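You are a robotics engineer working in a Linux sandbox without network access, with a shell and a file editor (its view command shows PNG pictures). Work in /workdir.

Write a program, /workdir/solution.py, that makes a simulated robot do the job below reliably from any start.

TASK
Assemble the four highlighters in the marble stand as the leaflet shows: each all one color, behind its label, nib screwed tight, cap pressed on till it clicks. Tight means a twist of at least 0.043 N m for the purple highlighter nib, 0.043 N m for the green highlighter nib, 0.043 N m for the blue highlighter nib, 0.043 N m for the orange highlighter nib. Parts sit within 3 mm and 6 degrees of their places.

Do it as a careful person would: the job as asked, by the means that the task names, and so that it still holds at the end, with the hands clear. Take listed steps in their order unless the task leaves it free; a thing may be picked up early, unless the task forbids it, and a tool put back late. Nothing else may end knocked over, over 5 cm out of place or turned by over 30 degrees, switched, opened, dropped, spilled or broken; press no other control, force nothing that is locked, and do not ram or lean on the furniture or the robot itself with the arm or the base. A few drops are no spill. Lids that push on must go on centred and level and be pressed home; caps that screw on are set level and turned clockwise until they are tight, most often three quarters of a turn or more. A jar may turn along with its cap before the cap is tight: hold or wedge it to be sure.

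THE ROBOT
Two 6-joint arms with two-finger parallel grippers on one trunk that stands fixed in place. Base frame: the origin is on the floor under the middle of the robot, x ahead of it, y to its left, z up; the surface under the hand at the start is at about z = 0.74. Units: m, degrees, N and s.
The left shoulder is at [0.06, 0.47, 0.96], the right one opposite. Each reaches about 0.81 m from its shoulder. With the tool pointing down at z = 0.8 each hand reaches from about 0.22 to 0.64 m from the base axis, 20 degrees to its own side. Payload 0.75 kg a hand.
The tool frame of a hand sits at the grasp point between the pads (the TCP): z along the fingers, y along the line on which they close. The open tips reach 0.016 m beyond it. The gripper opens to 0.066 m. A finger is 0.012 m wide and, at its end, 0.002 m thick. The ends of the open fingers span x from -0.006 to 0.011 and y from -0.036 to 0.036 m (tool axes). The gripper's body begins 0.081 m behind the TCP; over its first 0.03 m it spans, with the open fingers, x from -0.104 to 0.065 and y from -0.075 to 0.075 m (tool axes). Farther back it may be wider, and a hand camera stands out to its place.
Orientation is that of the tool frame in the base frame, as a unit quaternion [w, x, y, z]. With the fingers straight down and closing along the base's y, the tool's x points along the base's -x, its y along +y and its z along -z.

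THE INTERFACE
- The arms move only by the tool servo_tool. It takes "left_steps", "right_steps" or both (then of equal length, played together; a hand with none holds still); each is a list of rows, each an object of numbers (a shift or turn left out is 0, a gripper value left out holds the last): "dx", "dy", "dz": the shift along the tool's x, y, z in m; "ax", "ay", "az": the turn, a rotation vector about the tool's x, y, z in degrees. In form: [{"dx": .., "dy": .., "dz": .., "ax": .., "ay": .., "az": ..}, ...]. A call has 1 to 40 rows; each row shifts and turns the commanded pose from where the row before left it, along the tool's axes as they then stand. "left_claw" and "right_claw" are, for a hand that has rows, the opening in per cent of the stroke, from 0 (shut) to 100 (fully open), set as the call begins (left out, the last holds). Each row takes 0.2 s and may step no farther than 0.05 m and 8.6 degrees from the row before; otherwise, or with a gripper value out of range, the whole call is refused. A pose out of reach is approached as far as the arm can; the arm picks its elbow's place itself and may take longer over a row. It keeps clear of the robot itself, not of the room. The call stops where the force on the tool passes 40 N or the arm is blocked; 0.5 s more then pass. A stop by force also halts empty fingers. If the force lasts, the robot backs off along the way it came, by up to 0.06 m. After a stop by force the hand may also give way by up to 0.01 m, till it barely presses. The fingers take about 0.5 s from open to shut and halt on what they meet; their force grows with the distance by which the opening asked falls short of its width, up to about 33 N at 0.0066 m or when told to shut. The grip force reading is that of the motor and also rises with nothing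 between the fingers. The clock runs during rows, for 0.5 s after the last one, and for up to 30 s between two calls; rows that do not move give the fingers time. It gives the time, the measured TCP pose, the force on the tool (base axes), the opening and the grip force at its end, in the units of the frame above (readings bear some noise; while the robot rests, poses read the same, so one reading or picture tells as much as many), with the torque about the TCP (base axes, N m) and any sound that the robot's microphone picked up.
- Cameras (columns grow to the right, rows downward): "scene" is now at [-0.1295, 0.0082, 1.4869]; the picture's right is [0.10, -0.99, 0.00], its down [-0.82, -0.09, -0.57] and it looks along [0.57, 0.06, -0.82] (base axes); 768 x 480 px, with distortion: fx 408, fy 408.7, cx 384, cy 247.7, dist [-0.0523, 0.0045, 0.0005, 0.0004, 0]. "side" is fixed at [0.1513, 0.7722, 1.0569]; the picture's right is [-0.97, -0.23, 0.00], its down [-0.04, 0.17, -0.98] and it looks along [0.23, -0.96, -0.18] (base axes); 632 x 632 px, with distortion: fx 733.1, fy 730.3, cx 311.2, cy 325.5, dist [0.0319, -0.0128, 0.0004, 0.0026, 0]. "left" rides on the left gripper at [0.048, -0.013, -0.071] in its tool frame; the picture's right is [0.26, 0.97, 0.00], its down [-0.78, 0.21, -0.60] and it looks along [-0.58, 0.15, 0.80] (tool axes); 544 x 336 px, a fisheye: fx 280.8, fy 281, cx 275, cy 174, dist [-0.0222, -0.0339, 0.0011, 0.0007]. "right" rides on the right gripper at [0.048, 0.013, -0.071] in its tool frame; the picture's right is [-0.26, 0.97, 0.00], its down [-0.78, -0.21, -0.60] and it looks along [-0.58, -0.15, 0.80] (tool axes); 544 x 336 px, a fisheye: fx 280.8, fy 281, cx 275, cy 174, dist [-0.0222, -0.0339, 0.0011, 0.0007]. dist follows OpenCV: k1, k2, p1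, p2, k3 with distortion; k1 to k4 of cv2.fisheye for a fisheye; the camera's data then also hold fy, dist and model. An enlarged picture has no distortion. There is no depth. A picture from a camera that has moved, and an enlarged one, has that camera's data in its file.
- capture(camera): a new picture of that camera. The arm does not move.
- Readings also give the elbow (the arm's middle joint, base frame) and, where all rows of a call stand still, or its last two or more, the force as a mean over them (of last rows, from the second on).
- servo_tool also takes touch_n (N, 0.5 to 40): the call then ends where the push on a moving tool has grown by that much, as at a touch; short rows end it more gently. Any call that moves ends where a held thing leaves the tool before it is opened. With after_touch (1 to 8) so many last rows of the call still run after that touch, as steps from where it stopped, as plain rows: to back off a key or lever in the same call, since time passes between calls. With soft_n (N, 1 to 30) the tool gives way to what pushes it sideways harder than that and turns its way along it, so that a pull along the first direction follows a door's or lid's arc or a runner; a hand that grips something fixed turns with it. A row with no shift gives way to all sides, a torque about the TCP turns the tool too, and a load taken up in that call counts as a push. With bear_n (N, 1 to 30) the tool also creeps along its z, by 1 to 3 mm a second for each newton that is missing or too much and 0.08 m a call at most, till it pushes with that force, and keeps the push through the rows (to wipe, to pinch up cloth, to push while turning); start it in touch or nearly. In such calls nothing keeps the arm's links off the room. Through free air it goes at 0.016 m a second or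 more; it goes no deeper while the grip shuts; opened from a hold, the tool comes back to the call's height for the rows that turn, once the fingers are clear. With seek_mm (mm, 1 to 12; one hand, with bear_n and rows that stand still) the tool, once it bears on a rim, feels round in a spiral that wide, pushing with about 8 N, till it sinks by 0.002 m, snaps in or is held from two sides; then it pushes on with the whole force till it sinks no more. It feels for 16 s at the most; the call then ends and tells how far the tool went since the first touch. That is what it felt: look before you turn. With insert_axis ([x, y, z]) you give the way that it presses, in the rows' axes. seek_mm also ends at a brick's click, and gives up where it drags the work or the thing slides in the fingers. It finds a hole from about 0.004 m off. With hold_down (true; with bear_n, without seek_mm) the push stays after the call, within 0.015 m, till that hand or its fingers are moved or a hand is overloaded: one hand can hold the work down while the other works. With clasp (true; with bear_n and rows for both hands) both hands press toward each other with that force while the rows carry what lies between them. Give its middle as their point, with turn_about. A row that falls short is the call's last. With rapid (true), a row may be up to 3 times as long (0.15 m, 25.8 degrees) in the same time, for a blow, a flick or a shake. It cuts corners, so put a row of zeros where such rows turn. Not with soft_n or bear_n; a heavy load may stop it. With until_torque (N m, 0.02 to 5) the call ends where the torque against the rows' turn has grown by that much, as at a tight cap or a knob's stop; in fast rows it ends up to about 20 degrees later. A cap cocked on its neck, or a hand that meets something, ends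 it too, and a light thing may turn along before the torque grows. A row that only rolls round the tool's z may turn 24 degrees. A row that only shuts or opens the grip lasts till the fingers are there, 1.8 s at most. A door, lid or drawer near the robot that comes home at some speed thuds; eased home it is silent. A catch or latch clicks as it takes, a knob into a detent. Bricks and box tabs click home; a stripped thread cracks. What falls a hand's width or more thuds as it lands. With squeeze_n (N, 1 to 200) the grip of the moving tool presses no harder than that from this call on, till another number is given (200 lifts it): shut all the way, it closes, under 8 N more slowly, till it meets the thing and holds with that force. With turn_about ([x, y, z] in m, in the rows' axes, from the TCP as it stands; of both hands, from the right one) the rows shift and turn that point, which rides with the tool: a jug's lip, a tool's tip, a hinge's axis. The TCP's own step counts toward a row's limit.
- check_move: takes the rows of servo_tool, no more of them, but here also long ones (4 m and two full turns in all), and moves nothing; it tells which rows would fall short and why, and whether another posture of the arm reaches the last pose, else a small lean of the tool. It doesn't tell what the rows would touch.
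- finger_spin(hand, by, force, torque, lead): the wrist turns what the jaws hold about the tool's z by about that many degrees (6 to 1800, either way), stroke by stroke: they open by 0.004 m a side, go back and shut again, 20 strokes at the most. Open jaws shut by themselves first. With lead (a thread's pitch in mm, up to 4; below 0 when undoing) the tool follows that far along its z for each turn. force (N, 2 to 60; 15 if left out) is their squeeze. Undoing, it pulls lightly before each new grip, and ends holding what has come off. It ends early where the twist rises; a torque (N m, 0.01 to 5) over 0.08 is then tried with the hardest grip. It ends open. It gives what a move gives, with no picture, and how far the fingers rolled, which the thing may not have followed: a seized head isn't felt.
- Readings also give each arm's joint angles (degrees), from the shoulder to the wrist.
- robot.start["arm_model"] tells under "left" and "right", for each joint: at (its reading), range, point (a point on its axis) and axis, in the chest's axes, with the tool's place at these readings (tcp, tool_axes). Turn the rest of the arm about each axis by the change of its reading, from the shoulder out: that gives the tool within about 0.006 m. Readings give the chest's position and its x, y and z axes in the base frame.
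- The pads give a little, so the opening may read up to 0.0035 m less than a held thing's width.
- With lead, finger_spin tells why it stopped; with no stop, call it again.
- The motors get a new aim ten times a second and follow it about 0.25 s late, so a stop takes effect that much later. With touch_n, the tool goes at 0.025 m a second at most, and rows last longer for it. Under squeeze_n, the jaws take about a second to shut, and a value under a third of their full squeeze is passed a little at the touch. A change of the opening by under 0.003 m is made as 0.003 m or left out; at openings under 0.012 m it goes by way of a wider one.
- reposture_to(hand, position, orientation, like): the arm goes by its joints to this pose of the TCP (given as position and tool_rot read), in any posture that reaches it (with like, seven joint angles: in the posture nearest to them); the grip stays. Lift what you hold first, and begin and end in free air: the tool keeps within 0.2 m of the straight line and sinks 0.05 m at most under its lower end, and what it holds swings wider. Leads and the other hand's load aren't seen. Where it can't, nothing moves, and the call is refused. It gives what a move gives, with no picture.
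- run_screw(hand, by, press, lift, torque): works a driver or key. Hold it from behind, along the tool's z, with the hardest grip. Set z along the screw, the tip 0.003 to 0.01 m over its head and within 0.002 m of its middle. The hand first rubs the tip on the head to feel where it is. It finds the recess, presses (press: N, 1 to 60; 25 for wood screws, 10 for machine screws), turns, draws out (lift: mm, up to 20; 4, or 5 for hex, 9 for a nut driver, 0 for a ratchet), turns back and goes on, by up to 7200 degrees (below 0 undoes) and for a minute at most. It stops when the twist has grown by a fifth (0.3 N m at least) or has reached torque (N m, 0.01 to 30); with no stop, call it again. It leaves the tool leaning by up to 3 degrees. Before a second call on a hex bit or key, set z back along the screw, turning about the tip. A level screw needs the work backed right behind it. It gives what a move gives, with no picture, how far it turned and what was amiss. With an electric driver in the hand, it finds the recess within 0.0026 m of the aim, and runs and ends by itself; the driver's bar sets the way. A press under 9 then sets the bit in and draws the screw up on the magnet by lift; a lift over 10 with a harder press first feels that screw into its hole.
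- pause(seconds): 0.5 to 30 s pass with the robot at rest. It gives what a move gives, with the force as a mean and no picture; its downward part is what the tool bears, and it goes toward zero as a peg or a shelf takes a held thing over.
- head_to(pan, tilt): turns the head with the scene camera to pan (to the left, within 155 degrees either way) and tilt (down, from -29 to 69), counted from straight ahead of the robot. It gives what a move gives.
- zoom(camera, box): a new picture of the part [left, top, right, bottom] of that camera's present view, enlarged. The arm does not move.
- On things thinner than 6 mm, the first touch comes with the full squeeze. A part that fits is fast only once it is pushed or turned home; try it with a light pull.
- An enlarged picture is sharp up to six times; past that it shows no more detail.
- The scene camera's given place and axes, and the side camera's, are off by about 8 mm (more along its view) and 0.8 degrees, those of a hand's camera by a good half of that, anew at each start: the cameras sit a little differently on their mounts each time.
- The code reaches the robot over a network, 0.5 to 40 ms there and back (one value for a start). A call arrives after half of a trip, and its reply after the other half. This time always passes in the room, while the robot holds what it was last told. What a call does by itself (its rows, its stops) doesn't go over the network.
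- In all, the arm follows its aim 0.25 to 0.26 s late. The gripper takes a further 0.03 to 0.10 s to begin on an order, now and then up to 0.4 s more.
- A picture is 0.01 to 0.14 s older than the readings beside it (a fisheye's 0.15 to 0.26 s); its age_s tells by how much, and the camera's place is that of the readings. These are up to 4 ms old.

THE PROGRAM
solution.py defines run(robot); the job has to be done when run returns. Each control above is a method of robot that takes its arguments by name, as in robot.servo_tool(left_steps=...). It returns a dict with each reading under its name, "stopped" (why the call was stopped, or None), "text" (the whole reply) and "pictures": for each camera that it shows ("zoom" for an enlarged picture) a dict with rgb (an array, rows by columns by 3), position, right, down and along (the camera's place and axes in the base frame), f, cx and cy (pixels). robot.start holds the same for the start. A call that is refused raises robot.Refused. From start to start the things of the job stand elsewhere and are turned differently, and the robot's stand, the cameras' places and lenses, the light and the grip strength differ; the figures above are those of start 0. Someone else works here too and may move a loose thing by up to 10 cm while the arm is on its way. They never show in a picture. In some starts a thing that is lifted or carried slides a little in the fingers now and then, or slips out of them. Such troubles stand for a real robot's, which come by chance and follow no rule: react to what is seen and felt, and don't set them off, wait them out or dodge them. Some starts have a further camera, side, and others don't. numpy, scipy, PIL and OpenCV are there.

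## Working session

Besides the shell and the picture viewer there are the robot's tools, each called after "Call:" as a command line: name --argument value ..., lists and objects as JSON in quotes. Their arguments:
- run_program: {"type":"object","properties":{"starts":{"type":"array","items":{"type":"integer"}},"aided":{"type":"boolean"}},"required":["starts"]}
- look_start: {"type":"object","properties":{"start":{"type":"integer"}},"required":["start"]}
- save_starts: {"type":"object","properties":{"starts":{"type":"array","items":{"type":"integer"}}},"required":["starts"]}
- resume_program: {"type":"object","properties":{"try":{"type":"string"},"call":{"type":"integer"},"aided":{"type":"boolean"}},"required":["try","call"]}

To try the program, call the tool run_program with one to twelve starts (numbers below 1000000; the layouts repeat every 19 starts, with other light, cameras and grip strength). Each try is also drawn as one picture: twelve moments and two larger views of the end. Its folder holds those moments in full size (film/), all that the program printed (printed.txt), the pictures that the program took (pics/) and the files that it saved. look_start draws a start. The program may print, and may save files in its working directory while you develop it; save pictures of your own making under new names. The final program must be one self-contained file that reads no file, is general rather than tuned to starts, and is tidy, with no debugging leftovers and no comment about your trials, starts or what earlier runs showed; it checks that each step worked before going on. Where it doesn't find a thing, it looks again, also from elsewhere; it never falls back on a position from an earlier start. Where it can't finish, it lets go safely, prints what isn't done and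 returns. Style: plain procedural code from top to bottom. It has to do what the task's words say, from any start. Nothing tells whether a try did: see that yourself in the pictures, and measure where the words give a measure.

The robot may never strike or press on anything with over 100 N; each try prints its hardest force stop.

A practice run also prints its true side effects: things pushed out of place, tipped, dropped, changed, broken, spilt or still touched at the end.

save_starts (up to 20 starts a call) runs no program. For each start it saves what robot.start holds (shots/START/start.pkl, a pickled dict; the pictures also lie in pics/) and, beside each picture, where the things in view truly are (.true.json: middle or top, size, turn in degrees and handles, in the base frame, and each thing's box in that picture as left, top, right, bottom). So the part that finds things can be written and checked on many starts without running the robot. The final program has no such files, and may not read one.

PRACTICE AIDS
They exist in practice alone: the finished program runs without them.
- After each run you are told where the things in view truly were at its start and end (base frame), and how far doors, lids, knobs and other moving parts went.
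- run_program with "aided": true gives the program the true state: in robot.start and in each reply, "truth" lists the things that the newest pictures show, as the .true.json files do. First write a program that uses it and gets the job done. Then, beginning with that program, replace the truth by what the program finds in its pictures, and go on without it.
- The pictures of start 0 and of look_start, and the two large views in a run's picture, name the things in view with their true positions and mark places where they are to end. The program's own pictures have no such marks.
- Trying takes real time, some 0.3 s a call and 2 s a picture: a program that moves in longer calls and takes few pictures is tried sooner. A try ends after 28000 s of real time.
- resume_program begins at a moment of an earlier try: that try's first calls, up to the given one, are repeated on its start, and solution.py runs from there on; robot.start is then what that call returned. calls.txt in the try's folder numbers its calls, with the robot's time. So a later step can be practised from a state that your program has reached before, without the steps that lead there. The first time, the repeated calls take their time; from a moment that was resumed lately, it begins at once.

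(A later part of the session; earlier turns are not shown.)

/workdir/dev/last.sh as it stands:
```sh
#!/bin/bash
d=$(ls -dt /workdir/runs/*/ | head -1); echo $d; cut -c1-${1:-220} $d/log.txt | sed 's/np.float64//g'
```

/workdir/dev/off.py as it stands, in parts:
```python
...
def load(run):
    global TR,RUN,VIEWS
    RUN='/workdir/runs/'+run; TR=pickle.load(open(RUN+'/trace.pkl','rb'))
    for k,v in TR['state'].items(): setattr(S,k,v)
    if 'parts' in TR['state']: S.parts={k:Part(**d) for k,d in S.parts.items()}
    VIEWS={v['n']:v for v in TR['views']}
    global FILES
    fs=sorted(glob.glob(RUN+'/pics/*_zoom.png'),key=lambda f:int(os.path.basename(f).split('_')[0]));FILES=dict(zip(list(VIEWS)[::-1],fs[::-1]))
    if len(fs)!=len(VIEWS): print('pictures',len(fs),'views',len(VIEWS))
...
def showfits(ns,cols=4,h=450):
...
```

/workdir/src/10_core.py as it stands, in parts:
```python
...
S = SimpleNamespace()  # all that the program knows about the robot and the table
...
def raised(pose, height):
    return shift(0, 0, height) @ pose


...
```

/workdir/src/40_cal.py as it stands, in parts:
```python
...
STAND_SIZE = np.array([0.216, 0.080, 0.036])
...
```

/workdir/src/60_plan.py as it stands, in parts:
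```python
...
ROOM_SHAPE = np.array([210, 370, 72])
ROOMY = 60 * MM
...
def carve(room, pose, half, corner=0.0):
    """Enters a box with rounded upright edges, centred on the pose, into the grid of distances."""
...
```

Call:
run_program --starts '[20,24,26,25]'

```text
start 20: the program ran to its end; ended at 1471 s after 1044 calls; force stops 0; side effects: none; picture: runs/025_start20/film.png
truly, at the start (base frame, m): marble desk stand middle [0.437, 0.107, 0.758], turned -111.0 degrees; purple highlighter barrel middle [0.331, 0.223, 0.783], turned -101.0 degrees; purple ink cartridge middle [0.311, 0.061, 0.782], turned -99.0 degrees; green highlighter barrel middle [0.407, 0.321, 0.783], turned 90.0 degrees; green ink cartridge middle [0.298, -0.022, 0.782], turned -99.0 degrees; blue highlighter barrel middle [0.583, 0.34, 0.783], turned -178.0 degrees; blue ink cartridge middle [0.318, 0.102, 0.782], turned -99.0 degrees; orange highlighter barrel middle [0.302, 0.305, 0.783], turned 62.0 degrees; orange ink cartridge middle [0.305, 0.019, 0.782], turned -99.0 degrees; purple highlighter nib middle [0.374, -0.071, 0.761], turned -100.0 degrees; purple barrel cap middle [0.473, -0.145, 0.764], turned -97.0 degrees; green highlighter nib middle [0.468, -0.046, 0.749], turned 126.0 degrees; green barrel cap middle [0.328, -0.19, 0.764], turned -75.0 degrees; blue highlighter nib middle [0.464, -0.095, 0.761], turned -103.0 degrees; blue barrel cap middle [0.3, -0.139, 0.764], turned -114.0 degrees; orange highlighter nib middle [0.328, -0.075, 0.761], turned -73.0 degrees
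truly, at the end (base frame, m): marble desk stand middle [0.437, 0.107, 0.758], turned -111.0 degrees; purple highlighter barrel middle [0.477, 0.176, 0.791], turned -111.0 degrees; purple ink cartridge middle [0.478, 0.176, 0.811], turned -83.0 degrees; green highlighter barrel middle [0.459, 0.127, 0.791], turned 159.0 degrees; green ink cartridge middle [0.459, 0.126, 0.811], turned -22.0 degrees; blue highlighter barrel middle [0.44, 0.078, 0.791], turned 159.0 degrees; blue ink cartridge middle [0.38, 0.272, 0.745], turned -11.0 degrees; orange highlighter barrel middle [0.422, 0.029, 0.791], turned 159.0 degrees; orange ink cartridge middle [0.422, 0.029, 0.811], turned -150.0 degrees; purple highlighter nib middle [0.374, -0.071, 0.761], turned -100.0 degrees; purple barrel cap middle [0.473, -0.145, 0.764], turned -97.0 degrees; green highlighter nib middle [0.468, -0.046, 0.749], turned 126.0 degrees; green barrel cap middle [0.328, -0.19, 0.764], turned -75.0 degrees; blue highlighter nib middle [0.464, -0.095, 0.761], turned -103.0 degrees; blue barrel cap middle [0.3, -0.139, 0.764], turned -114.0 degrees; orange highlighter nib middle [0.328, -0.075, 0.761], turned -73.0 degrees
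Trying again: the blue cartridge did not go in
Trying again: the orange cartridge did not go in
Trying again: the green cartridge does not show in its place
Trying again: the purple cartridge does not show in its place
Trying again: the orange cartridge did not go in
Trying again: the blue cartridge is not where it was
Trying again: the purple cartridge does not show in its place
Trying again: the green cartridge does not show in its place
Trying again: the orange cartridge does not show in its place
Trying again: the blue barrel is not where it was
Trying again: the purple cartridge does not show in its place
Trying again: the green cartridge does not show in its place
Trying again: the blue barrel is not where it was
Trying again: the purple cartridge does not show in its place
Trying again: the green cartridge does not show in its place
Trying again: the orange cartridge does not show in its place
Trying again: the blue barrel is not where it was
Trying again: the purple cartridge does not show in its place
Trying again: the green cartridge does not show in its place
Trying again: the orange cartridge does not show in its place

start 24: the program ran to its end; ended at 1467 s after 1017 calls; force stops 0; side effects: none; picture: runs/025_start24/film.png
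truly, at the start (base frame, m): marble desk stand middle [0.505, 0.023, 0.758], turned -80.0 degrees; purple highlighter barrel middle [0.365, 0.011, 0.783], turned -127.0 degrees; purple ink cartridge middle [0.345, 0.153, 0.782], turned -99.0 degrees; green highlighter barrel middle [0.28, 0.019, 0.783], turned -79.0 degrees; green ink cartridge middle [0.332, 0.07, 0.782], turned -99.0 degrees; blue highlighter barrel middle [0.428, 0.359, 0.783], turned -31.0 degrees; blue ink cartridge middle [0.351, 0.195, 0.782], turned -99.0 degrees; orange highlighter barrel middle [0.471, 0.315, 0.783], turned 98.0 degrees; orange ink cartridge middle [0.338, 0.112, 0.782], turned -99.0 degrees; purple highlighter nib middle [0.422, -0.14, 0.749], turned -79.0 degrees; purple barrel cap middle [0.489, -0.235, 0.764], turned -80.0 degrees; green highlighter nib middle [0.549, -0.129, 0.761], turned -100.0 degrees; green barrel cap middle [0.36, -0.178, 0.751], turned 116.0 degrees; blue highlighter nib middle [0.49, -0.185, 0.749], turned -158.0 degrees; blue barrel cap middle [0.423, -0.231, 0.764], turned -89.0 degrees; orange highlighter nib middle [0.305, -0.114, 0.761], turned -117.0 degrees
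truly, at the end (base frame, m): marble desk stand middle [0.505, 0.023, 0.758], turned -80.0 degrees; purple highlighter barrel middle [0.506, 0.103, 0.791], turned -170.0 degrees; purple ink cartridge middle [0.375, 0.283, 0.745], turned 130.0 degrees; green highlighter barrel middle [0.515, 0.052, 0.791], turned -170.0 degrees; green ink cartridge middle [0.515, 0.052, 0.811], turned -151.0 degrees; blue highlighter barrel middle [0.523, 0.0, 0.791], turned -170.0 degrees; blue ink cartridge middle [0.523, 0.001, 0.811], turned 166.0 degrees; orange highlighter barrel middle [0.532, -0.051, 0.791], turned -80.0 degrees; orange ink cartridge middle [0.532, -0.051, 0.811], turned -156.0 degrees; purple highlighter nib middle [0.422, -0.14, 0.749], turned -79.0 degrees; purple barrel cap middle [0.489, -0.235, 0.764], turned -80.0 degrees; green highlighter nib middle [0.549, -0.129, 0.761], turned -100.0 degrees; green barrel cap middle [0.36, -0.178, 0.751], turned 116.0 degrees; blue highlighter nib middle [0.49, -0.185, 0.749], turned -158.0 degrees; blue barrel cap middle [0.423, -0.231, 0.764], turned -89.0 degrees; orange highlighter nib middle [0.305, -0.114, 0.761], turned -117.0 degrees
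Trying again: the orange cartridge does not show in its place
Trying again: the blue cartridge did not go in
Trying again: the green cartridge does not show in its place
Trying again: the purple cartridge did not go in
Trying again: the blue cartridge is not where it was
Trying again: the purple barrel is not where it was
Trying again: the green cartridge does not show in its place
Trying again: the orange cartridge does not show in its place
Trying again: the blue cartridge does not show in its place
Trying again: the purple barrel is not where it was
Trying again: the green cartridge does not show in its place
Trying again: the orange cartridge does not show in its place
Trying again: the purple barrel is not where it was
Trying again: the green cartridge does not show in its place
Trying again: the blue cartridge does not show in its place
Trying again: the orange cartridge does not show in its place
Trying again: the purple barrel is not where it was
Trying again: the green cartridge does not show in its place
Trying again: the blue cartridge does not show in its place
Trying again: the orange cartridge does not show in its place

start 26: the program ran to its end; ended at 1189 s after 755 calls; force stops 0; side effects: none; picture: runs/025_start26/film.png
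truly, at the start (base frame, m): marble desk stand middle [0.493, 0.135, 0.758], turned 78.0 degrees; purple highlighter barrel middle [0.459, 0.365, 0.783], turned -84.0 degrees; purple ink cartridge middle [0.37, 0.119, 0.782], turned -83.0 degrees; green highlighter barrel middle [0.39, 0.287, 0.783], turned -65.0 degrees; green ink cartridge middle [0.381, 0.035, 0.782], turned -83.0 degrees; blue highlighter barrel middle [0.392, 0.221, 0.783], turned -166.0 degrees; blue ink cartridge middle [0.365, 0.16, 0.782], turned -83.0 degrees; orange highlighter barrel middle [0.295, 0.224, 0.783], turned 69.0 degrees; orange ink cartridge middle [0.375, 0.077, 0.782], turned -83.0 degrees; purple highlighter nib middle [0.448, -0.024, 0.761], turned -61.0 degrees; purple barrel cap middle [0.581, -0.173, 0.764], turned -88.0 degrees; green highlighter nib middle [0.408, -0.07, 0.749], turned -80.0 degrees; green barrel cap middle [0.339, -0.135, 0.751], turned -4.0 degrees; blue highlighter nib middle [0.517, -0.021, 0.749], turned -177.0 degrees; blue barrel cap middle [0.509, -0.179, 0.751], turned 10.0 degrees; orange highlighter nib middle [0.416, -0.119, 0.761], turned -81.0 degrees
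truly, at the end (base frame, m): marble desk stand middle [0.493, 0.135, 0.758], turned 78.0 degrees; purple highlighter barrel middle [0.463, 0.061, 0.791], turned 78.0 degrees; purple ink cartridge middle [0.463, 0.061, 0.811], turned -100.0 degrees; green highlighter barrel middle [0.474, 0.112, 0.791], turned 78.0 degrees; green ink cartridge middle [0.475, 0.112, 0.811], turned -48.0 degrees; blue highlighter barrel middle [0.484, 0.163, 0.791], turned 78.0 degrees; blue ink cartridge middle [0.484, 0.163, 0.811], turned -16.0 degrees; orange highlighter barrel middle [0.495, 0.214, 0.791], turned 78.0 degrees; orange ink cartridge middle [0.495, 0.214, 0.811], turned -39.0 degrees; purple highlighter nib middle [0.448, -0.024, 0.761], turned -61.0 degrees; purple barrel cap middle [0.581, -0.173, 0.764], turned -88.0 degrees; green highlighter nib middle [0.408, -0.07, 0.749], turned -80.0 degrees; green barrel cap middle [0.339, -0.135, 0.751], turned -4.0 degrees; blue highlighter nib middle [0.517, -0.021, 0.749], turned -177.0 degrees; blue barrel cap middle [0.509, -0.179, 0.751], turned 10.0 degrees; orange highlighter nib middle [0.416, -0.119, 0.761], turned -81.0 degrees
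Trying again: the green cartridge does not show in its place
Trying again: the orange cartridge does not show in its place
Trying again: the purple cartridge does not show in its place
Trying again: the blue cartridge does not show in its place
Trying again: the purple cartridge does not show in its place
Trying again: the green cartridge does not show in its place
Trying again: the blue cartridge does not show in its place
Trying again: the orange cartridge does not show in its place
Trying again: the purple cartridge does not show in its place
Trying again: the green cartridge does not show in its place
Trying again: the blue cartridge does not show in its place
Trying again: the orange cartridge does not show in its place
Trying again: the purple cartridge does not show in its place
Trying again: the green cartridge does not show in its place
Trying again: the blue cartridge does not show in its place
Trying again: the orange cartridge does not show in its place
Trying again: the purple cartridge does not show in its place
Trying again: the green cartridge does not show in its place
Trying again: the blue cartridge does not show in its place
Trying again: the orange cartridge does not show in its place

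start 25: the program ran to its end; ended at 1212 s after 825 calls; force stops 0; side effects: none; picture: runs/025_start25/film.png
truly, at the start (base frame, m): marble desk stand middle [0.549, 0.154, 0.758], turned 105.0 degrees; purple highlighter barrel middle [0.375, 0.272, 0.783], turned 101.0 degrees; purple ink cartridge middle [0.401, 0.163, 0.782], turned -91.0 degrees; green highlighter barrel middle [0.373, 0.337, 0.783], turned 97.0 degrees; green ink cartridge middle [0.399, 0.079, 0.782], turned -91.0 degrees; blue highlighter barrel middle [0.597, 0.346, 0.783], turned 166.0 degrees; blue ink cartridge middle [0.402, 0.205, 0.782], turned -91.0 degrees; orange highlighter barrel middle [0.338, 0.203, 0.783], turned -109.0 degrees; orange ink cartridge middle [0.4, 0.121, 0.782], turned -91.0 degrees; purple highlighter nib middle [0.416, -0.038, 0.761], turned -124.0 degrees; purple barrel cap middle [0.617, -0.132, 0.764], turned -118.0 degrees; green highlighter nib middle [0.595, -0.039, 0.761], turned -113.0 degrees; green barrel cap middle [0.52, -0.014, 0.764], turned -115.0 degrees; blue highlighter nib middle [0.595, 0.008, 0.761], turned -72.0 degrees; blue barrel cap middle [0.435, -0.173, 0.764], turned -104.0 degrees; orange highlighter nib middle [0.364, -0.001, 0.749], turned -63.0 degrees
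truly, at the end (base frame, m): marble desk stand middle [0.549, 0.154, 0.758], turned 105.0 degrees; purple highlighter barrel middle [0.556, 0.075, 0.791], turned 15.0 degrees; purple ink cartridge middle [0.397, 0.202, 0.771], turned -176.0 degrees; green highlighter barrel middle [0.543, 0.125, 0.791], turned 105.0 degrees; green ink cartridge middle [0.543, 0.125, 0.811], turned -49.0 degrees; blue highlighter barrel middle [0.529, 0.176, 0.791], turned 105.0 degrees; blue ink cartridge middle [0.53, 0.176, 0.811], turned -73.0 degrees; orange highlighter barrel middle [0.515, 0.225, 0.791], turned 15.0 degrees; orange ink cartridge middle [0.516, 0.226, 0.811], turned -28.0 degrees; purple highlighter nib middle [0.416, -0.038, 0.761], turned -124.0 degrees; purple barrel cap middle [0.617, -0.132, 0.764], turned -118.0 degrees; green highlighter nib middle [0.595, -0.039, 0.761], turned -113.0 degrees; green barrel cap middle [0.52, -0.014, 0.764], turned -115.0 degrees; blue highlighter nib middle [0.595, 0.008, 0.761], turned -72.0 degrees; blue barrel cap middle [0.435, -0.173, 0.764], turned -104.0 degrees; orange highlighter nib middle [0.364, -0.001, 0.749], turned -63.0 degrees
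Trying again: the blue cartridge does not show in its place
Trying again: the green cartridge does not show in its place
Trying again: the purple cartridge did not go in
Trying again: the orange cartridge does not show in its place
Trying again: the purple cartridge did not go in
Trying again: the green cartridge does not show in its place
Trying again: the blue cartridge does not show in its place
Trying again: the orange cartridge does not show in its place
Trying again: the green cartridge does not show in its place
Trying again: the blue cartridge does not show in its place
Trying again: the orange cartridge does not show in its place
Trying again: the purple cartridge was not found
Trying again: the green cartridge does not show in its place
Trying again: the purple cartridge is not where it was
Trying again: the blue cartridge does not show in its place
Trying again: the orange cartridge does not show in its place
Trying again: the green cartridge does not show in its place
Trying again: the blue cartridge does not show in its place
Trying again: the orange cartridge does not show in its place
Trying again: the purple cartridge was not found
```

```bash
cd /workdir; grep -v found runs/025_start20/log.txt | sed 's/np.float64//g' | cut -c1-190 | awk '/TROUBLE/{n++} n<3' | head -170
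```

```text
[49 96s] calibration 21 [0.1 1.1 1.1 0.9 0.9 2.7 1.  1.  2.  1.2 1.8 0.9 1.  3.3 2.6 2.  1.5 2.8 2.3 4.4 3.2] {'left': array([ 1.1297, -0.114 ,  0.1176, -2.2915,  0.4124, -1.2602]), 'right':
[61 116s] CHECKPOINT survey 61
[61 116s] LEG the green barrel {'hand': 'left', 'tilt': (15.0), 'take': (270.0), 'put': (90.0), 'final': True, 'merit': (1.3284938389803278)} [0.4601 0.1272 0.7471] True
[63 137s] check barrel green 0.99 [ 0.5  0.4 -0.4] 0.1
[68 142s]   take miss [-0.8 -0.4 -0.6]
[69 143s]   gripped 0.021 29.0 [ 0.6  0.6 -0.6]
[72 149s] held barrel 0.83 [1.  0.3 9.6] [ 0.4  0.  -0.2] width 0.021
[72 149s] socket green 0.31
[77 153s]   feel 0 [-1.1  1.3  1.1] [-1.3, 1.1, 6.6]
[78 154s]   feel 0 [-0.7  1.7  1.6] [0.4, -1.4, 10.1]
[79 154s]   feel 1 [-0.7  1.4  1.7] [-1.6, -0.9, 10.6]
[80 155s]   feel 2 [-0.6  1.3  1.8] [-2.7, 0.9, 8.7]
[81 156s]   feel 3 [-0.6  1.2  1.8] [-2.7, 0.5, 9.1]
[82 157s]   feel 4 [-0.5  1.2  2. ] [1.9, -1.7, 10.0]
[83 157s]   feel 5 [-0.7  1.1  2. ] [-8.8, 8.7, 8.6]
[84 158s]   feel 6 [-0.8  1.3  2.2] [-0.7, -2.5, 11.3]
[85 159s]   feel 7 [-0.8  1.3  2.2] [2.7, -0.3, 12.1]
[86 160s]   feel 8 [-0.7  1.   2.3] [-4.8, 1.8, 9.7]
[87 160s]   feel 9 [-0.3  0.5  2.7] [3.0, -2.8, 7.4]
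[88 161s]   feel 10 [-0.7  0.8  2.5] [-10.8, 11.6, 5.8]
[89 162s]   feel 11 [-0.7  1.   2.6] [-0.2, -2.0, 14.6]
[90 163s]   feel 12 [-0.9  1.   2.8] [-0.5, 1.6, 11.4]
[91 163s]   feel 13 [-2.   1.1  2.4] [-11.9, 10.3, 7.0]
[92 164s]   feel 14 [-1.2 -0.1  4.2] [2.3, -3.9, 3.3]
[93 165s]   feel 14 [-0.3 -0.4  5.4] [6.2, -4.4, 3.3]
[94 166s]   feel 14 [-0.3 -0.8  6.4] [4.3, -3.9, 4.7]
[95 166s]   feel 14 [-0.2 -0.7  8.3] [5.5, -3.9, 3.7]
[99 169s]   in [0.2 0.7 0. ] [-0.2  0.1 -0.7] [1.3, -2.5, 3.5]
[102 172s] home the green barrel 1.0 0.1 [-0.1  0.5]
[102 172s] CHECKPOINT green_barrel 102
[102 172s] LEG the orange barrel {'hand': 'left', 'tilt': (15.0), 'take': (270.0), 'put': (90.0), 'final': True, 'merit': (1.3058909125192493)} [0.4242 0.0296 0.7471] True
[104 177s] check barrel orange 0.99 [ 0.4  0.2 -0.3] 0.1
[110 182s]   take miss [-0.7  0.4 -0.8]
[111 183s]   gripped 0.021 29.1 [ 0.2  1.2 -0.5]
[114 190s] held barrel 0.98 [ 1.6  0.3 10. ] [ 0.2 -0.2 -0.4] width 0.021
[114 190s] socket orange 0.31
[119 194s]   feel 0 [ 0.6 -1.1  4. ] [-6.0, 8.4, 1.7]
[120 194s]   feel 0 [ 0.2 -0.5  8. ] [-5.9, 9.4, 0.4]
[123 197s]   in [-0.2  0.5  0. ] [ 0.3 -0.5 -0.4] [-5.5, 6.2, 2.3]
[126 199s] home the orange barrel 0.99 -0.0 [-0.2  0.6]
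[126 199s] CHECKPOINT orange_barrel 126
[126 199s] LEG the blue barrel {'hand': 'left', 'tilt': (15.0), 'take': (270.0), 'put': (0.0), 'final': True, 'merit': (1.3248690025886232)} [0.4422 0.0784 0.7471] True
[128 204s] check barrel blue 0.99 [ 0.2  0.7 -0.3] 0.2
[131 207s]   take miss [ 0.9 -0.4  0.2]
[132 208s]   gripped 0.021 29.1 [-0.3  0.1  0.7]
[135 214s] held barrel 0.94 [0.5 0.4 9.3] [-0.1  0.5 -0.1] width 0.021
[135 214s] socket blue 0.53
[139 217s]   feel 0 [-0.1  0.2  2.9] [1.8, -0.8, 3.3]
[140 218s]   feel 0 [-0.2  0.1  3.2] [-1.8, 1.6, 6.9]
[141 218s]   feel 1 [-0.3  0.1  3.2] [-0.7, 1.8, 8.6]
[142 219s]   feel 2 [-0.3  0.1  3.3] [-4.8, 7.0, 9.7]
[143 220s]   feel 3 [-0.4  0.2  3.3] [-3.3, 2.8, 9.8]
[144 220s]   feel 4 [-0.4  0.2  3.4] [2.6, 0.9, 13.3]
[145 221s]   feel 5 [-0.8  1.3  3. ] [-13.4, 13.8, 6.1]
[146 222s]   feel 6 [ 0.1 -0.2  4.9] [-1.7, -0.8, 2.4]
[147 223s]   feel 6 [-0.1 -0.2  5.9] [-3.1, -0.3, 4.1]
[148 223s]   feel 6 [-0.1 -0.2  6.9] [1.6, -2.8, 3.7]
[149 224s]   feel 6 [0.  0.  9.8] [1.7, -2.5, 4.0]
[152 226s]   in [-0. -0.  0.] [-0.5  0.1  0.2] [-5.6, 4.4, 1.2]
[155 229s] home the blue barrel 1.0 -0.1 [-0.6  0.4]
[155 229s] CHECKPOINT blue_barrel 155
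[155 229s] LEG the purple barrel {'hand': 'left', 'tilt': (15.0), 'take': (180.0), 'put': (0.0), 'final': True, 'merit': (1.3231222276642394)} [0.4781 0.176  0.7471] True
[157 232s] check barrel purple 0.91 [ 0.6  0.4 -0.4] 0.3
[163 237s]   take miss [ 0.2 -0.4 -0.6]
[164 238s]   gripped 0.021 29.2 [ 0.9  0.1 -0.6]
[167 243s] held barrel 0.82 [ 0.5  0.1 10.1] [ 0.2 -0.6 -0.2] width 0.021
[167 243s] socket purple 0.57
[172 247s]   feel 0 [-0.3 -0.1  2.1] [-5.4, 4.0, 1.1]
[173 248s]   feel 0 [-0.3 -0.1  2.3] [-7.6, 5.9, 5.1]
[174 248s]   feel 1 [-0.4  0.   2.3] [-0.5, 2.3, 11.5]
[175 249s]   feel 2 [-0.3 -0.1  2.4] [-2.2, 3.0, 10.7]
[176 250s]   feel 3 [-0.4 -0.   2.3] [-6.9, 3.7, 8.6]
[177 251s]   feel 4 [-0.4 -0.   2.4] [-1.0, 2.4, 9.7]
[178 251s]   feel 5 [-0.4 -0.   2.4] [-9.2, 7.9, 7.5]
[179 252s]   feel 6 [-0.6  0.2  2.6] [1.9, 0.6, 14.7]
[180 253s]   feel 7 [-0.6  0.1  2.6] [-6.2, 6.5, 12.5]
[181 254s]   feel 8 [-0.7  0.1  2.6] [-15.0, 8.4, 8.1]
[182 254s]   feel 9 [-0.8  0.2  2.7] [0.9, 1.1, 15.2]
[183 255s]   feel 10 [-0.8  0.2  2.7] [-8.8, 7.0, 8.6]
[184 256s]   feel 11 [-0.8  0.2  2.7] [-1.0, -0.1, 11.9]
[185 257s]   feel 12 [-0.5  0.1  5.7] [1.9, 0.7, 3.8]
[186 257s]   feel 12 [ 0.4 -0.1  8.2] [-1.4, 2.2, 3.8]
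[189 260s]   in [-0.4  0.1  0. ] [-0.7 -0.1 -1. ] [-3.5, 4.0, 3.5]
[192 262s] home the purple barrel 0.99 0.1 [-0.6  0.4]
[192 262s] CHECKPOINT purple_barrel 192
[192 262s] LEG the blue cartridge {'hand': 'left', 'tilt': (15.0), 'take': (270.0), 'put': (90.0), 'final': True, 'merit': (1.34156650759068)} [0.4414 0.0789 0.7731] True
[194 265s] check cartridge blue 0.98 [0.9 0.8 0.1] 0.1
[199 270s]   take miss [-0.2  0.4 -0.4]
[200 271s]   gripped 0.0081 29.0 [-0.3 -0.2 -0.2]
[203 277s] held cartridge 0.9 [ 1.9 -0.1  6.2] [-0.2  0.6  0. ] width 0.0081
[203 277s] barrel blue 0.89 [-0.3 -1.3 81.9]
[216 286s]   feel 0 [-2.   1.7 -3.2] [5.3, -6.8, 14.5]
[217 287s]   feel 1 [-2.2  1.9 -3.1] [4.6, -6.2, 15.2]
[218 288s]   feel 2 [-2.1  2.  -3.1] [4.9, -5.6, 14.0]
[219 288s]   feel 3 [-2.1  1.9 -3. ] [5.1, -7.1, 15.2]
[220 289s]   feel 4 [-1.   1.4 -2.8] [5.5, -6.7, 15.5]
[221 290s]   feel 5 [-2.4  1.9 -3. ] [4.3, -4.7, 15.6]
[222 291s]   feel 6 [-1.4 -0.7 -3.1] [-0.8, 0.8, 12.3]
[223 291s]   feel 7 [-0.6  2.1 -3.4] [-4.9, 8.0, 5.2]
[224 292s]   feel 8 [-3.   3.2 -3.2] [-0.3, -3.2, 11.6]
[225 293s]   feel 9 [-1.3  1.3 -3.1] [2.6, -1.1, 11.3]
[226 294s]   feel 10 [-3.   3.6 -3.5] [-7.3, 10.2, 4.8]
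[227 294s]   feel 11 [-3.2  2.7 -3.2] [4.9, -6.1, 13.2]
[228 295s]   feel 12 [-0.9  1.4 -2.8] [6.6, -6.2, 14.2]
[229 296s]   feel 13 [-3.5  1.7 -3.2] [-8.0, 7.3, 4.9]
[230 297s]   feel 14 [-2.1  1.4 -3.2] [5.6, -6.2, 12.9]
[230 297s] TROUBLE the blue cartridge did not go in
[238 306s]   feel 0 [-1.3  1.1 -1.6] [0.4, -0.9, 8.6]
[239 307s]   feel 1 [-1.5  1.1 -1.6] [-0.5, -0.1, 11.0]
[240 308s]   feel 2 [-1.5  1.2 -1.6] [-0.2, 1.2, 10.7]
[241 308s]   feel 3 [-1.7  1.1 -1.8] [-1.5, -0.9, 10.2]
[242 309s]   feel 4 [-1.7  2.  -1.4] [3.0, -1.4, 13.9]
[243 310s]   feel 5 [-1.7  2.1 -1.3] [-0.1, -1.2, 10.8]
[244 310s]   feel 6 [-1.8  2.  -1.3] [0.6, -3.2, 10.9]
[245 311s]   feel 7 [-0.9  2.2 -1.4] [1.8, -0.5, 6.4]
[246 312s]   feel 8 [-0.9  1.  -1.4] [0.4, -2.8, 11.8]
[247 313s]   feel 9 [-0.7  0.8 -1.4] [4.4, -4.1, 13.9]
[248 314s]   feel 10 [-2.3  3.  -1.5] [-5.6, 6.4, 4.6]
[249 314s]   feel 11 [-2.5  3.  -1.3] [4.5, -6.4, 11.1]
[250 315s]   feel 12 [-1.9  2.8 -1.5] [5.7, -5.9, 10.5]
[251 316s]   feel 13 [-1.6  2.3 -1.2] [3.3, -5.7, 8.8]
[252 317s]   feel 14 [-1.9  0.2 -1.1] [4.0, -5.2, 9.4]
[268 343s] CHECKPOINT blue_cartridge_1 268
[268 343s] LEG the orange cartridge {'hand': 'left', 'tilt': (15.0), 'take': (262.5), 'put': (22.5), 'final': True, 'merit': (1.3538956211920616)} [0.4234 0.0304 0.7731] True
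[270 360s] check cartridge orange 0.94 [0.6 1.5 0.1] 0.1
[273 363s]   take miss [ 0.5  0.6 -0.5]
[274 364s]   gripped 0.0078 28.9 [-1.   0.4  0.1]
[277 368s] held cartridge 0.88 [ 1.3 -0.1  5.8] [-0.3  0.6  0.1] width 0.0078
[277 368s] barrel orange 0.93 [-0.7 -1.7 81.9]
[290 377s]   feel 0 [-1.2  1.  -3.9] [-1.0, -1.0, 10.9]
[291 378s]   feel 1 [-1.3  1.1 -4. ] [-1.6, 2.0, 8.1]
[292 379s]   feel 2 [-1.5  2.  -3.9] [2.0, -2.2, 11.0]
[293 380s]   feel 3 [-1.2  2.4 -3.9] [3.6, -3.5, 12.1]
[294 380s]   feel 4 [-1.4  2.6 -3.8] [5.9, -7.2, 16.3]
[295 381s]   feel 5 [-2.2  3.3 -3.6] [5.9, -7.0, 15.5]
[296 382s]   feel 6 [-1.6  1.6 -3.5] [3.2, -3.7, 13.4]
[297 383s]   feel 7 [-1.2  2.7 -3.7] [6.1, -6.5, 15.5]
[298 383s]   feel 8 [-1.4  1.6 -3.5] [7.1, -7.4, 14.3]
[299 384s]   feel 9 [-0.4  2.1 -3.7] [6.0, -5.2, 13.0]
[300 385s]   feel 10 [-1.8  2.7 -4.1] [-8.1, 7.1, 4.4]
[301 386s]   feel 11 [-2.3  2.3 -3.6] [5.6, -6.0, 13.9]
[302 386s]   feel 12 [ 0.2  2.2 -3.7] [0.9, 0.5, 11.3]
[303 387s]   feel 13 [-3.6  3.4 -4.2] [-4.0, 3.9, 6.0]
[304 388s]   feel 14 [-2.4  1.9 -3.7] [6.1, -7.2, 12.2]
[304 388s] TROUBLE the orange cartridge did not go in
[310 395s]   feel 0 [-0.   0.1  1.8] [1.9, -0.5, 2.3]
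[311 395s]   feel 0 [-0.1 -0.1  5.1] [-0.3, 0.0, 2.9]
[312 396s]   feel 0 [ 0.1 -0.2  8. ] [0.0, -0.1, 3.3]
[313 397s]   feel 0 [ 0.1 -0.2 10.5] [-2.0, 0.4, 2.9]
[314 398s]   feel 0 [-0.4 -0.1 13.4] [-0.1, 0.9, 3.5]
[315 398s]   feel 0 [-0.7  0.4 15.1] [2.2, -1.7, 3.5]
[316 399s]   feel 0 [ 0.1  0.3 17.5] [0.6, -0.2, 2.1]
[317 400s]   feel 0 [-0.   0.4 17.8] [-0.3, 0.0, 4.8]
[318 400s]   feel 1 [-0.3  0.4 18. ] [-2.0, 3.2, 6.6]
[319 401s]   feel 2 [-1.   1.3 18. ] [1.7, 0.1, 9.8]
[320 402s]   feel 3 [-1.1  1.4 18.1] [0.9, -2.5, 11.4]
[321 403s]   feel 4 [-0.9  1.6 18.2] [4.1, -4.0, 12.4]
[322 403s]   feel 5 [-0.9  1.7 18.2] [-0.2, 0.3, 10.0]
[323 404s]   feel 6 [-0.9  1.6 18.3] [2.6, -6.1, 9.8]
[324 405s]   feel 7 [-0.9  1.7 18.1] [2.5, -2.8, 12.5]
[325 406s]   feel 8 [-0.9  1.6 18.2] [1.1, -4.9, 11.8]
[326 406s]   feel 9 [-0.5  1.4 18.1] [5.8, -7.1, 9.9]
[327 407s]   feel 10 [-0.5  1.6 17.9] [-4.7, 8.3, 5.7]
[328 408s]   feel 11 [-0.5  1.5 18. ] [-0.1, -2.6, 6.5]
[329 408s]   feel 12 [-0.4  1.5 18. ] [0.8, 0.0, 7.0]
[330 409s]   feel 13 [-1.3  1.4 17.9] [-5.6, 6.9, 6.4]
[331 410s]   feel 14 [-1.3  1.  18. ] [0.6, -3.8, 7.9]
[347 436s] CHECKPOINT orange_cartridge_1 347
[347 436s] LEG the green cartridge {'hand': 'left', 'tilt': (15.0), 'take': (262.5), 'put': (90.0), 'final': True, 'merit': (1.3538683834429808)} [0.4593 0.1279 0.7731] True
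[349 454s] check cartridge green 0.98 [0.1 1.1 0.2] 0.2
```

```bash
cd /workdir; grep -n "stub\|home the .* cart" runs/025_start2[06]/log.txt | head -8; cat > dev/v3.py <<'E'
exec(open('/workdir/dev/off.py').read())
load(sys.argv[1]); showfits([int(a) for a in sys.argv[2:]],int(os.environ.get('C',4)),int(os.environ.get('H',600)))
E
n=$(grep "home the .* cart" runs/025_start20/log.txt | head -1 | sed 's/\[\([0-9]*\) .*/\1/'); python3 dev/v3.py 025_start20 72 203 277 $n
```

```text
runs/025_start20/log.txt:220:[372 476s] home the green cartridge 0.0 1.9 [1.1 0. ]
runs/025_start20/log.txt:246:[412 536s] home the purple cartridge 0.0 1.0 [ 0.3 -0.5]
runs/025_start20/log.txt:335:[567 749s] home the purple cartridge 0.0 3.8 [ 1.1 -0.5]
runs/025_start20/log.txt:354:[594 794s] home the green cartridge 0.0 3.6 [ 0.9 -0.3]
runs/025_start20/log.txt:377:[632 852s] home the orange cartridge 0.02 1.1 [-0.1 -0.4]
runs/025_start20/log.txt:426:[714 973s] home the purple cartridge 0.0 3.9 [ 1.  -0.5]
runs/025_start20/log.txt:444:[742 1018s] home the green cartridge 0.0 3.5 [ 0.9 -0.3]
runs/025_start20/log.txt:494:[826 1140s] home the purple cartridge 0.0 3.8 [ 1.1 -0.3]Traceback (most recent call last):
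  File "/workdir/dev/v3.py", line 2, in <module>
    load(sys.argv[1]); showfits([int(a) for a in sys.argv[2:]],int(os.environ.get('C',4)),int(os.environ.get('H',600)))
                       ~~~~~~~~^^^^^^^^^^^^^^^^^^^^^^^^^^^^^^^^^^^^^^^^^^^^^^^^^^^^^^^^^^^^^^^^^^^^^^^^^^^^^^^^^^^^^^^^
  File "<string>", line 43, in showfits
  File "<string>", line 33, in overlay
  File "/workdir/src/50_parts.py", line 119, in outline
    seen &= in_sight(view, apply(pose, points))
            ~~~~~~~~^^^^^^^^^^^^^^^^^^^^^^^^^^^
  File "/workdir/src/50_parts.py", line 92, in in_sight
    return distance_in(S.fixtures, rays).min(1) > 0
                       ^^^^^^^^^^
AttributeError: 'types.SimpleNamespace' object has no attribute 'fixtures'
```

View /workdir/view/a.png

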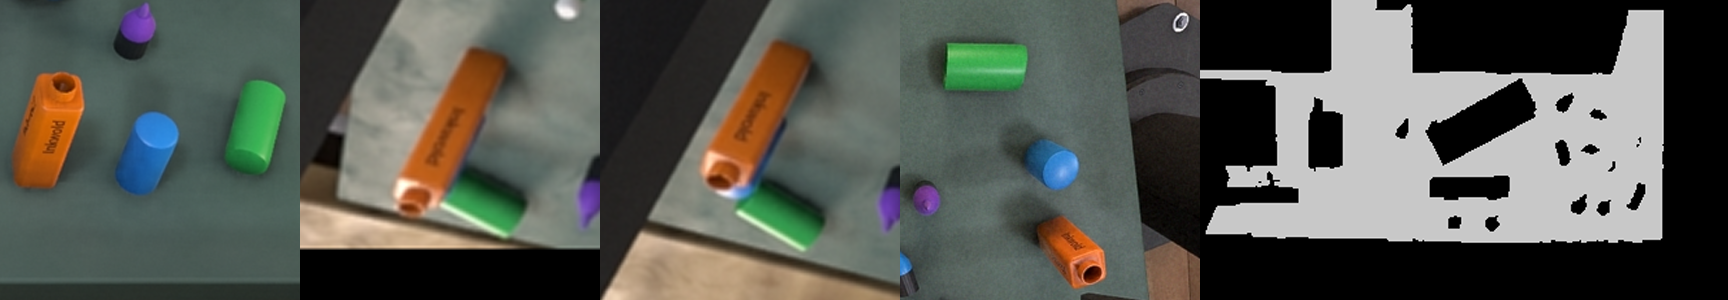

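```bash
cd /workdir; python3 - <<'E'
p='dev/off.py'; s=open(p).read()
s=s.replace("    VIEWS={v['n']","    S.fixtures=np.full(ROOM_SHAPE,ROOMY,np.float32); carve(S.fixtures,raised(S.stand,-.018),STAND_SIZE/2)\n    VIEWS={v['n']")
open(p,'w').write(s)
E
H=700 python3 dev/v3.py 025_start20 72 203 277 372
```

```text
(no output)
```

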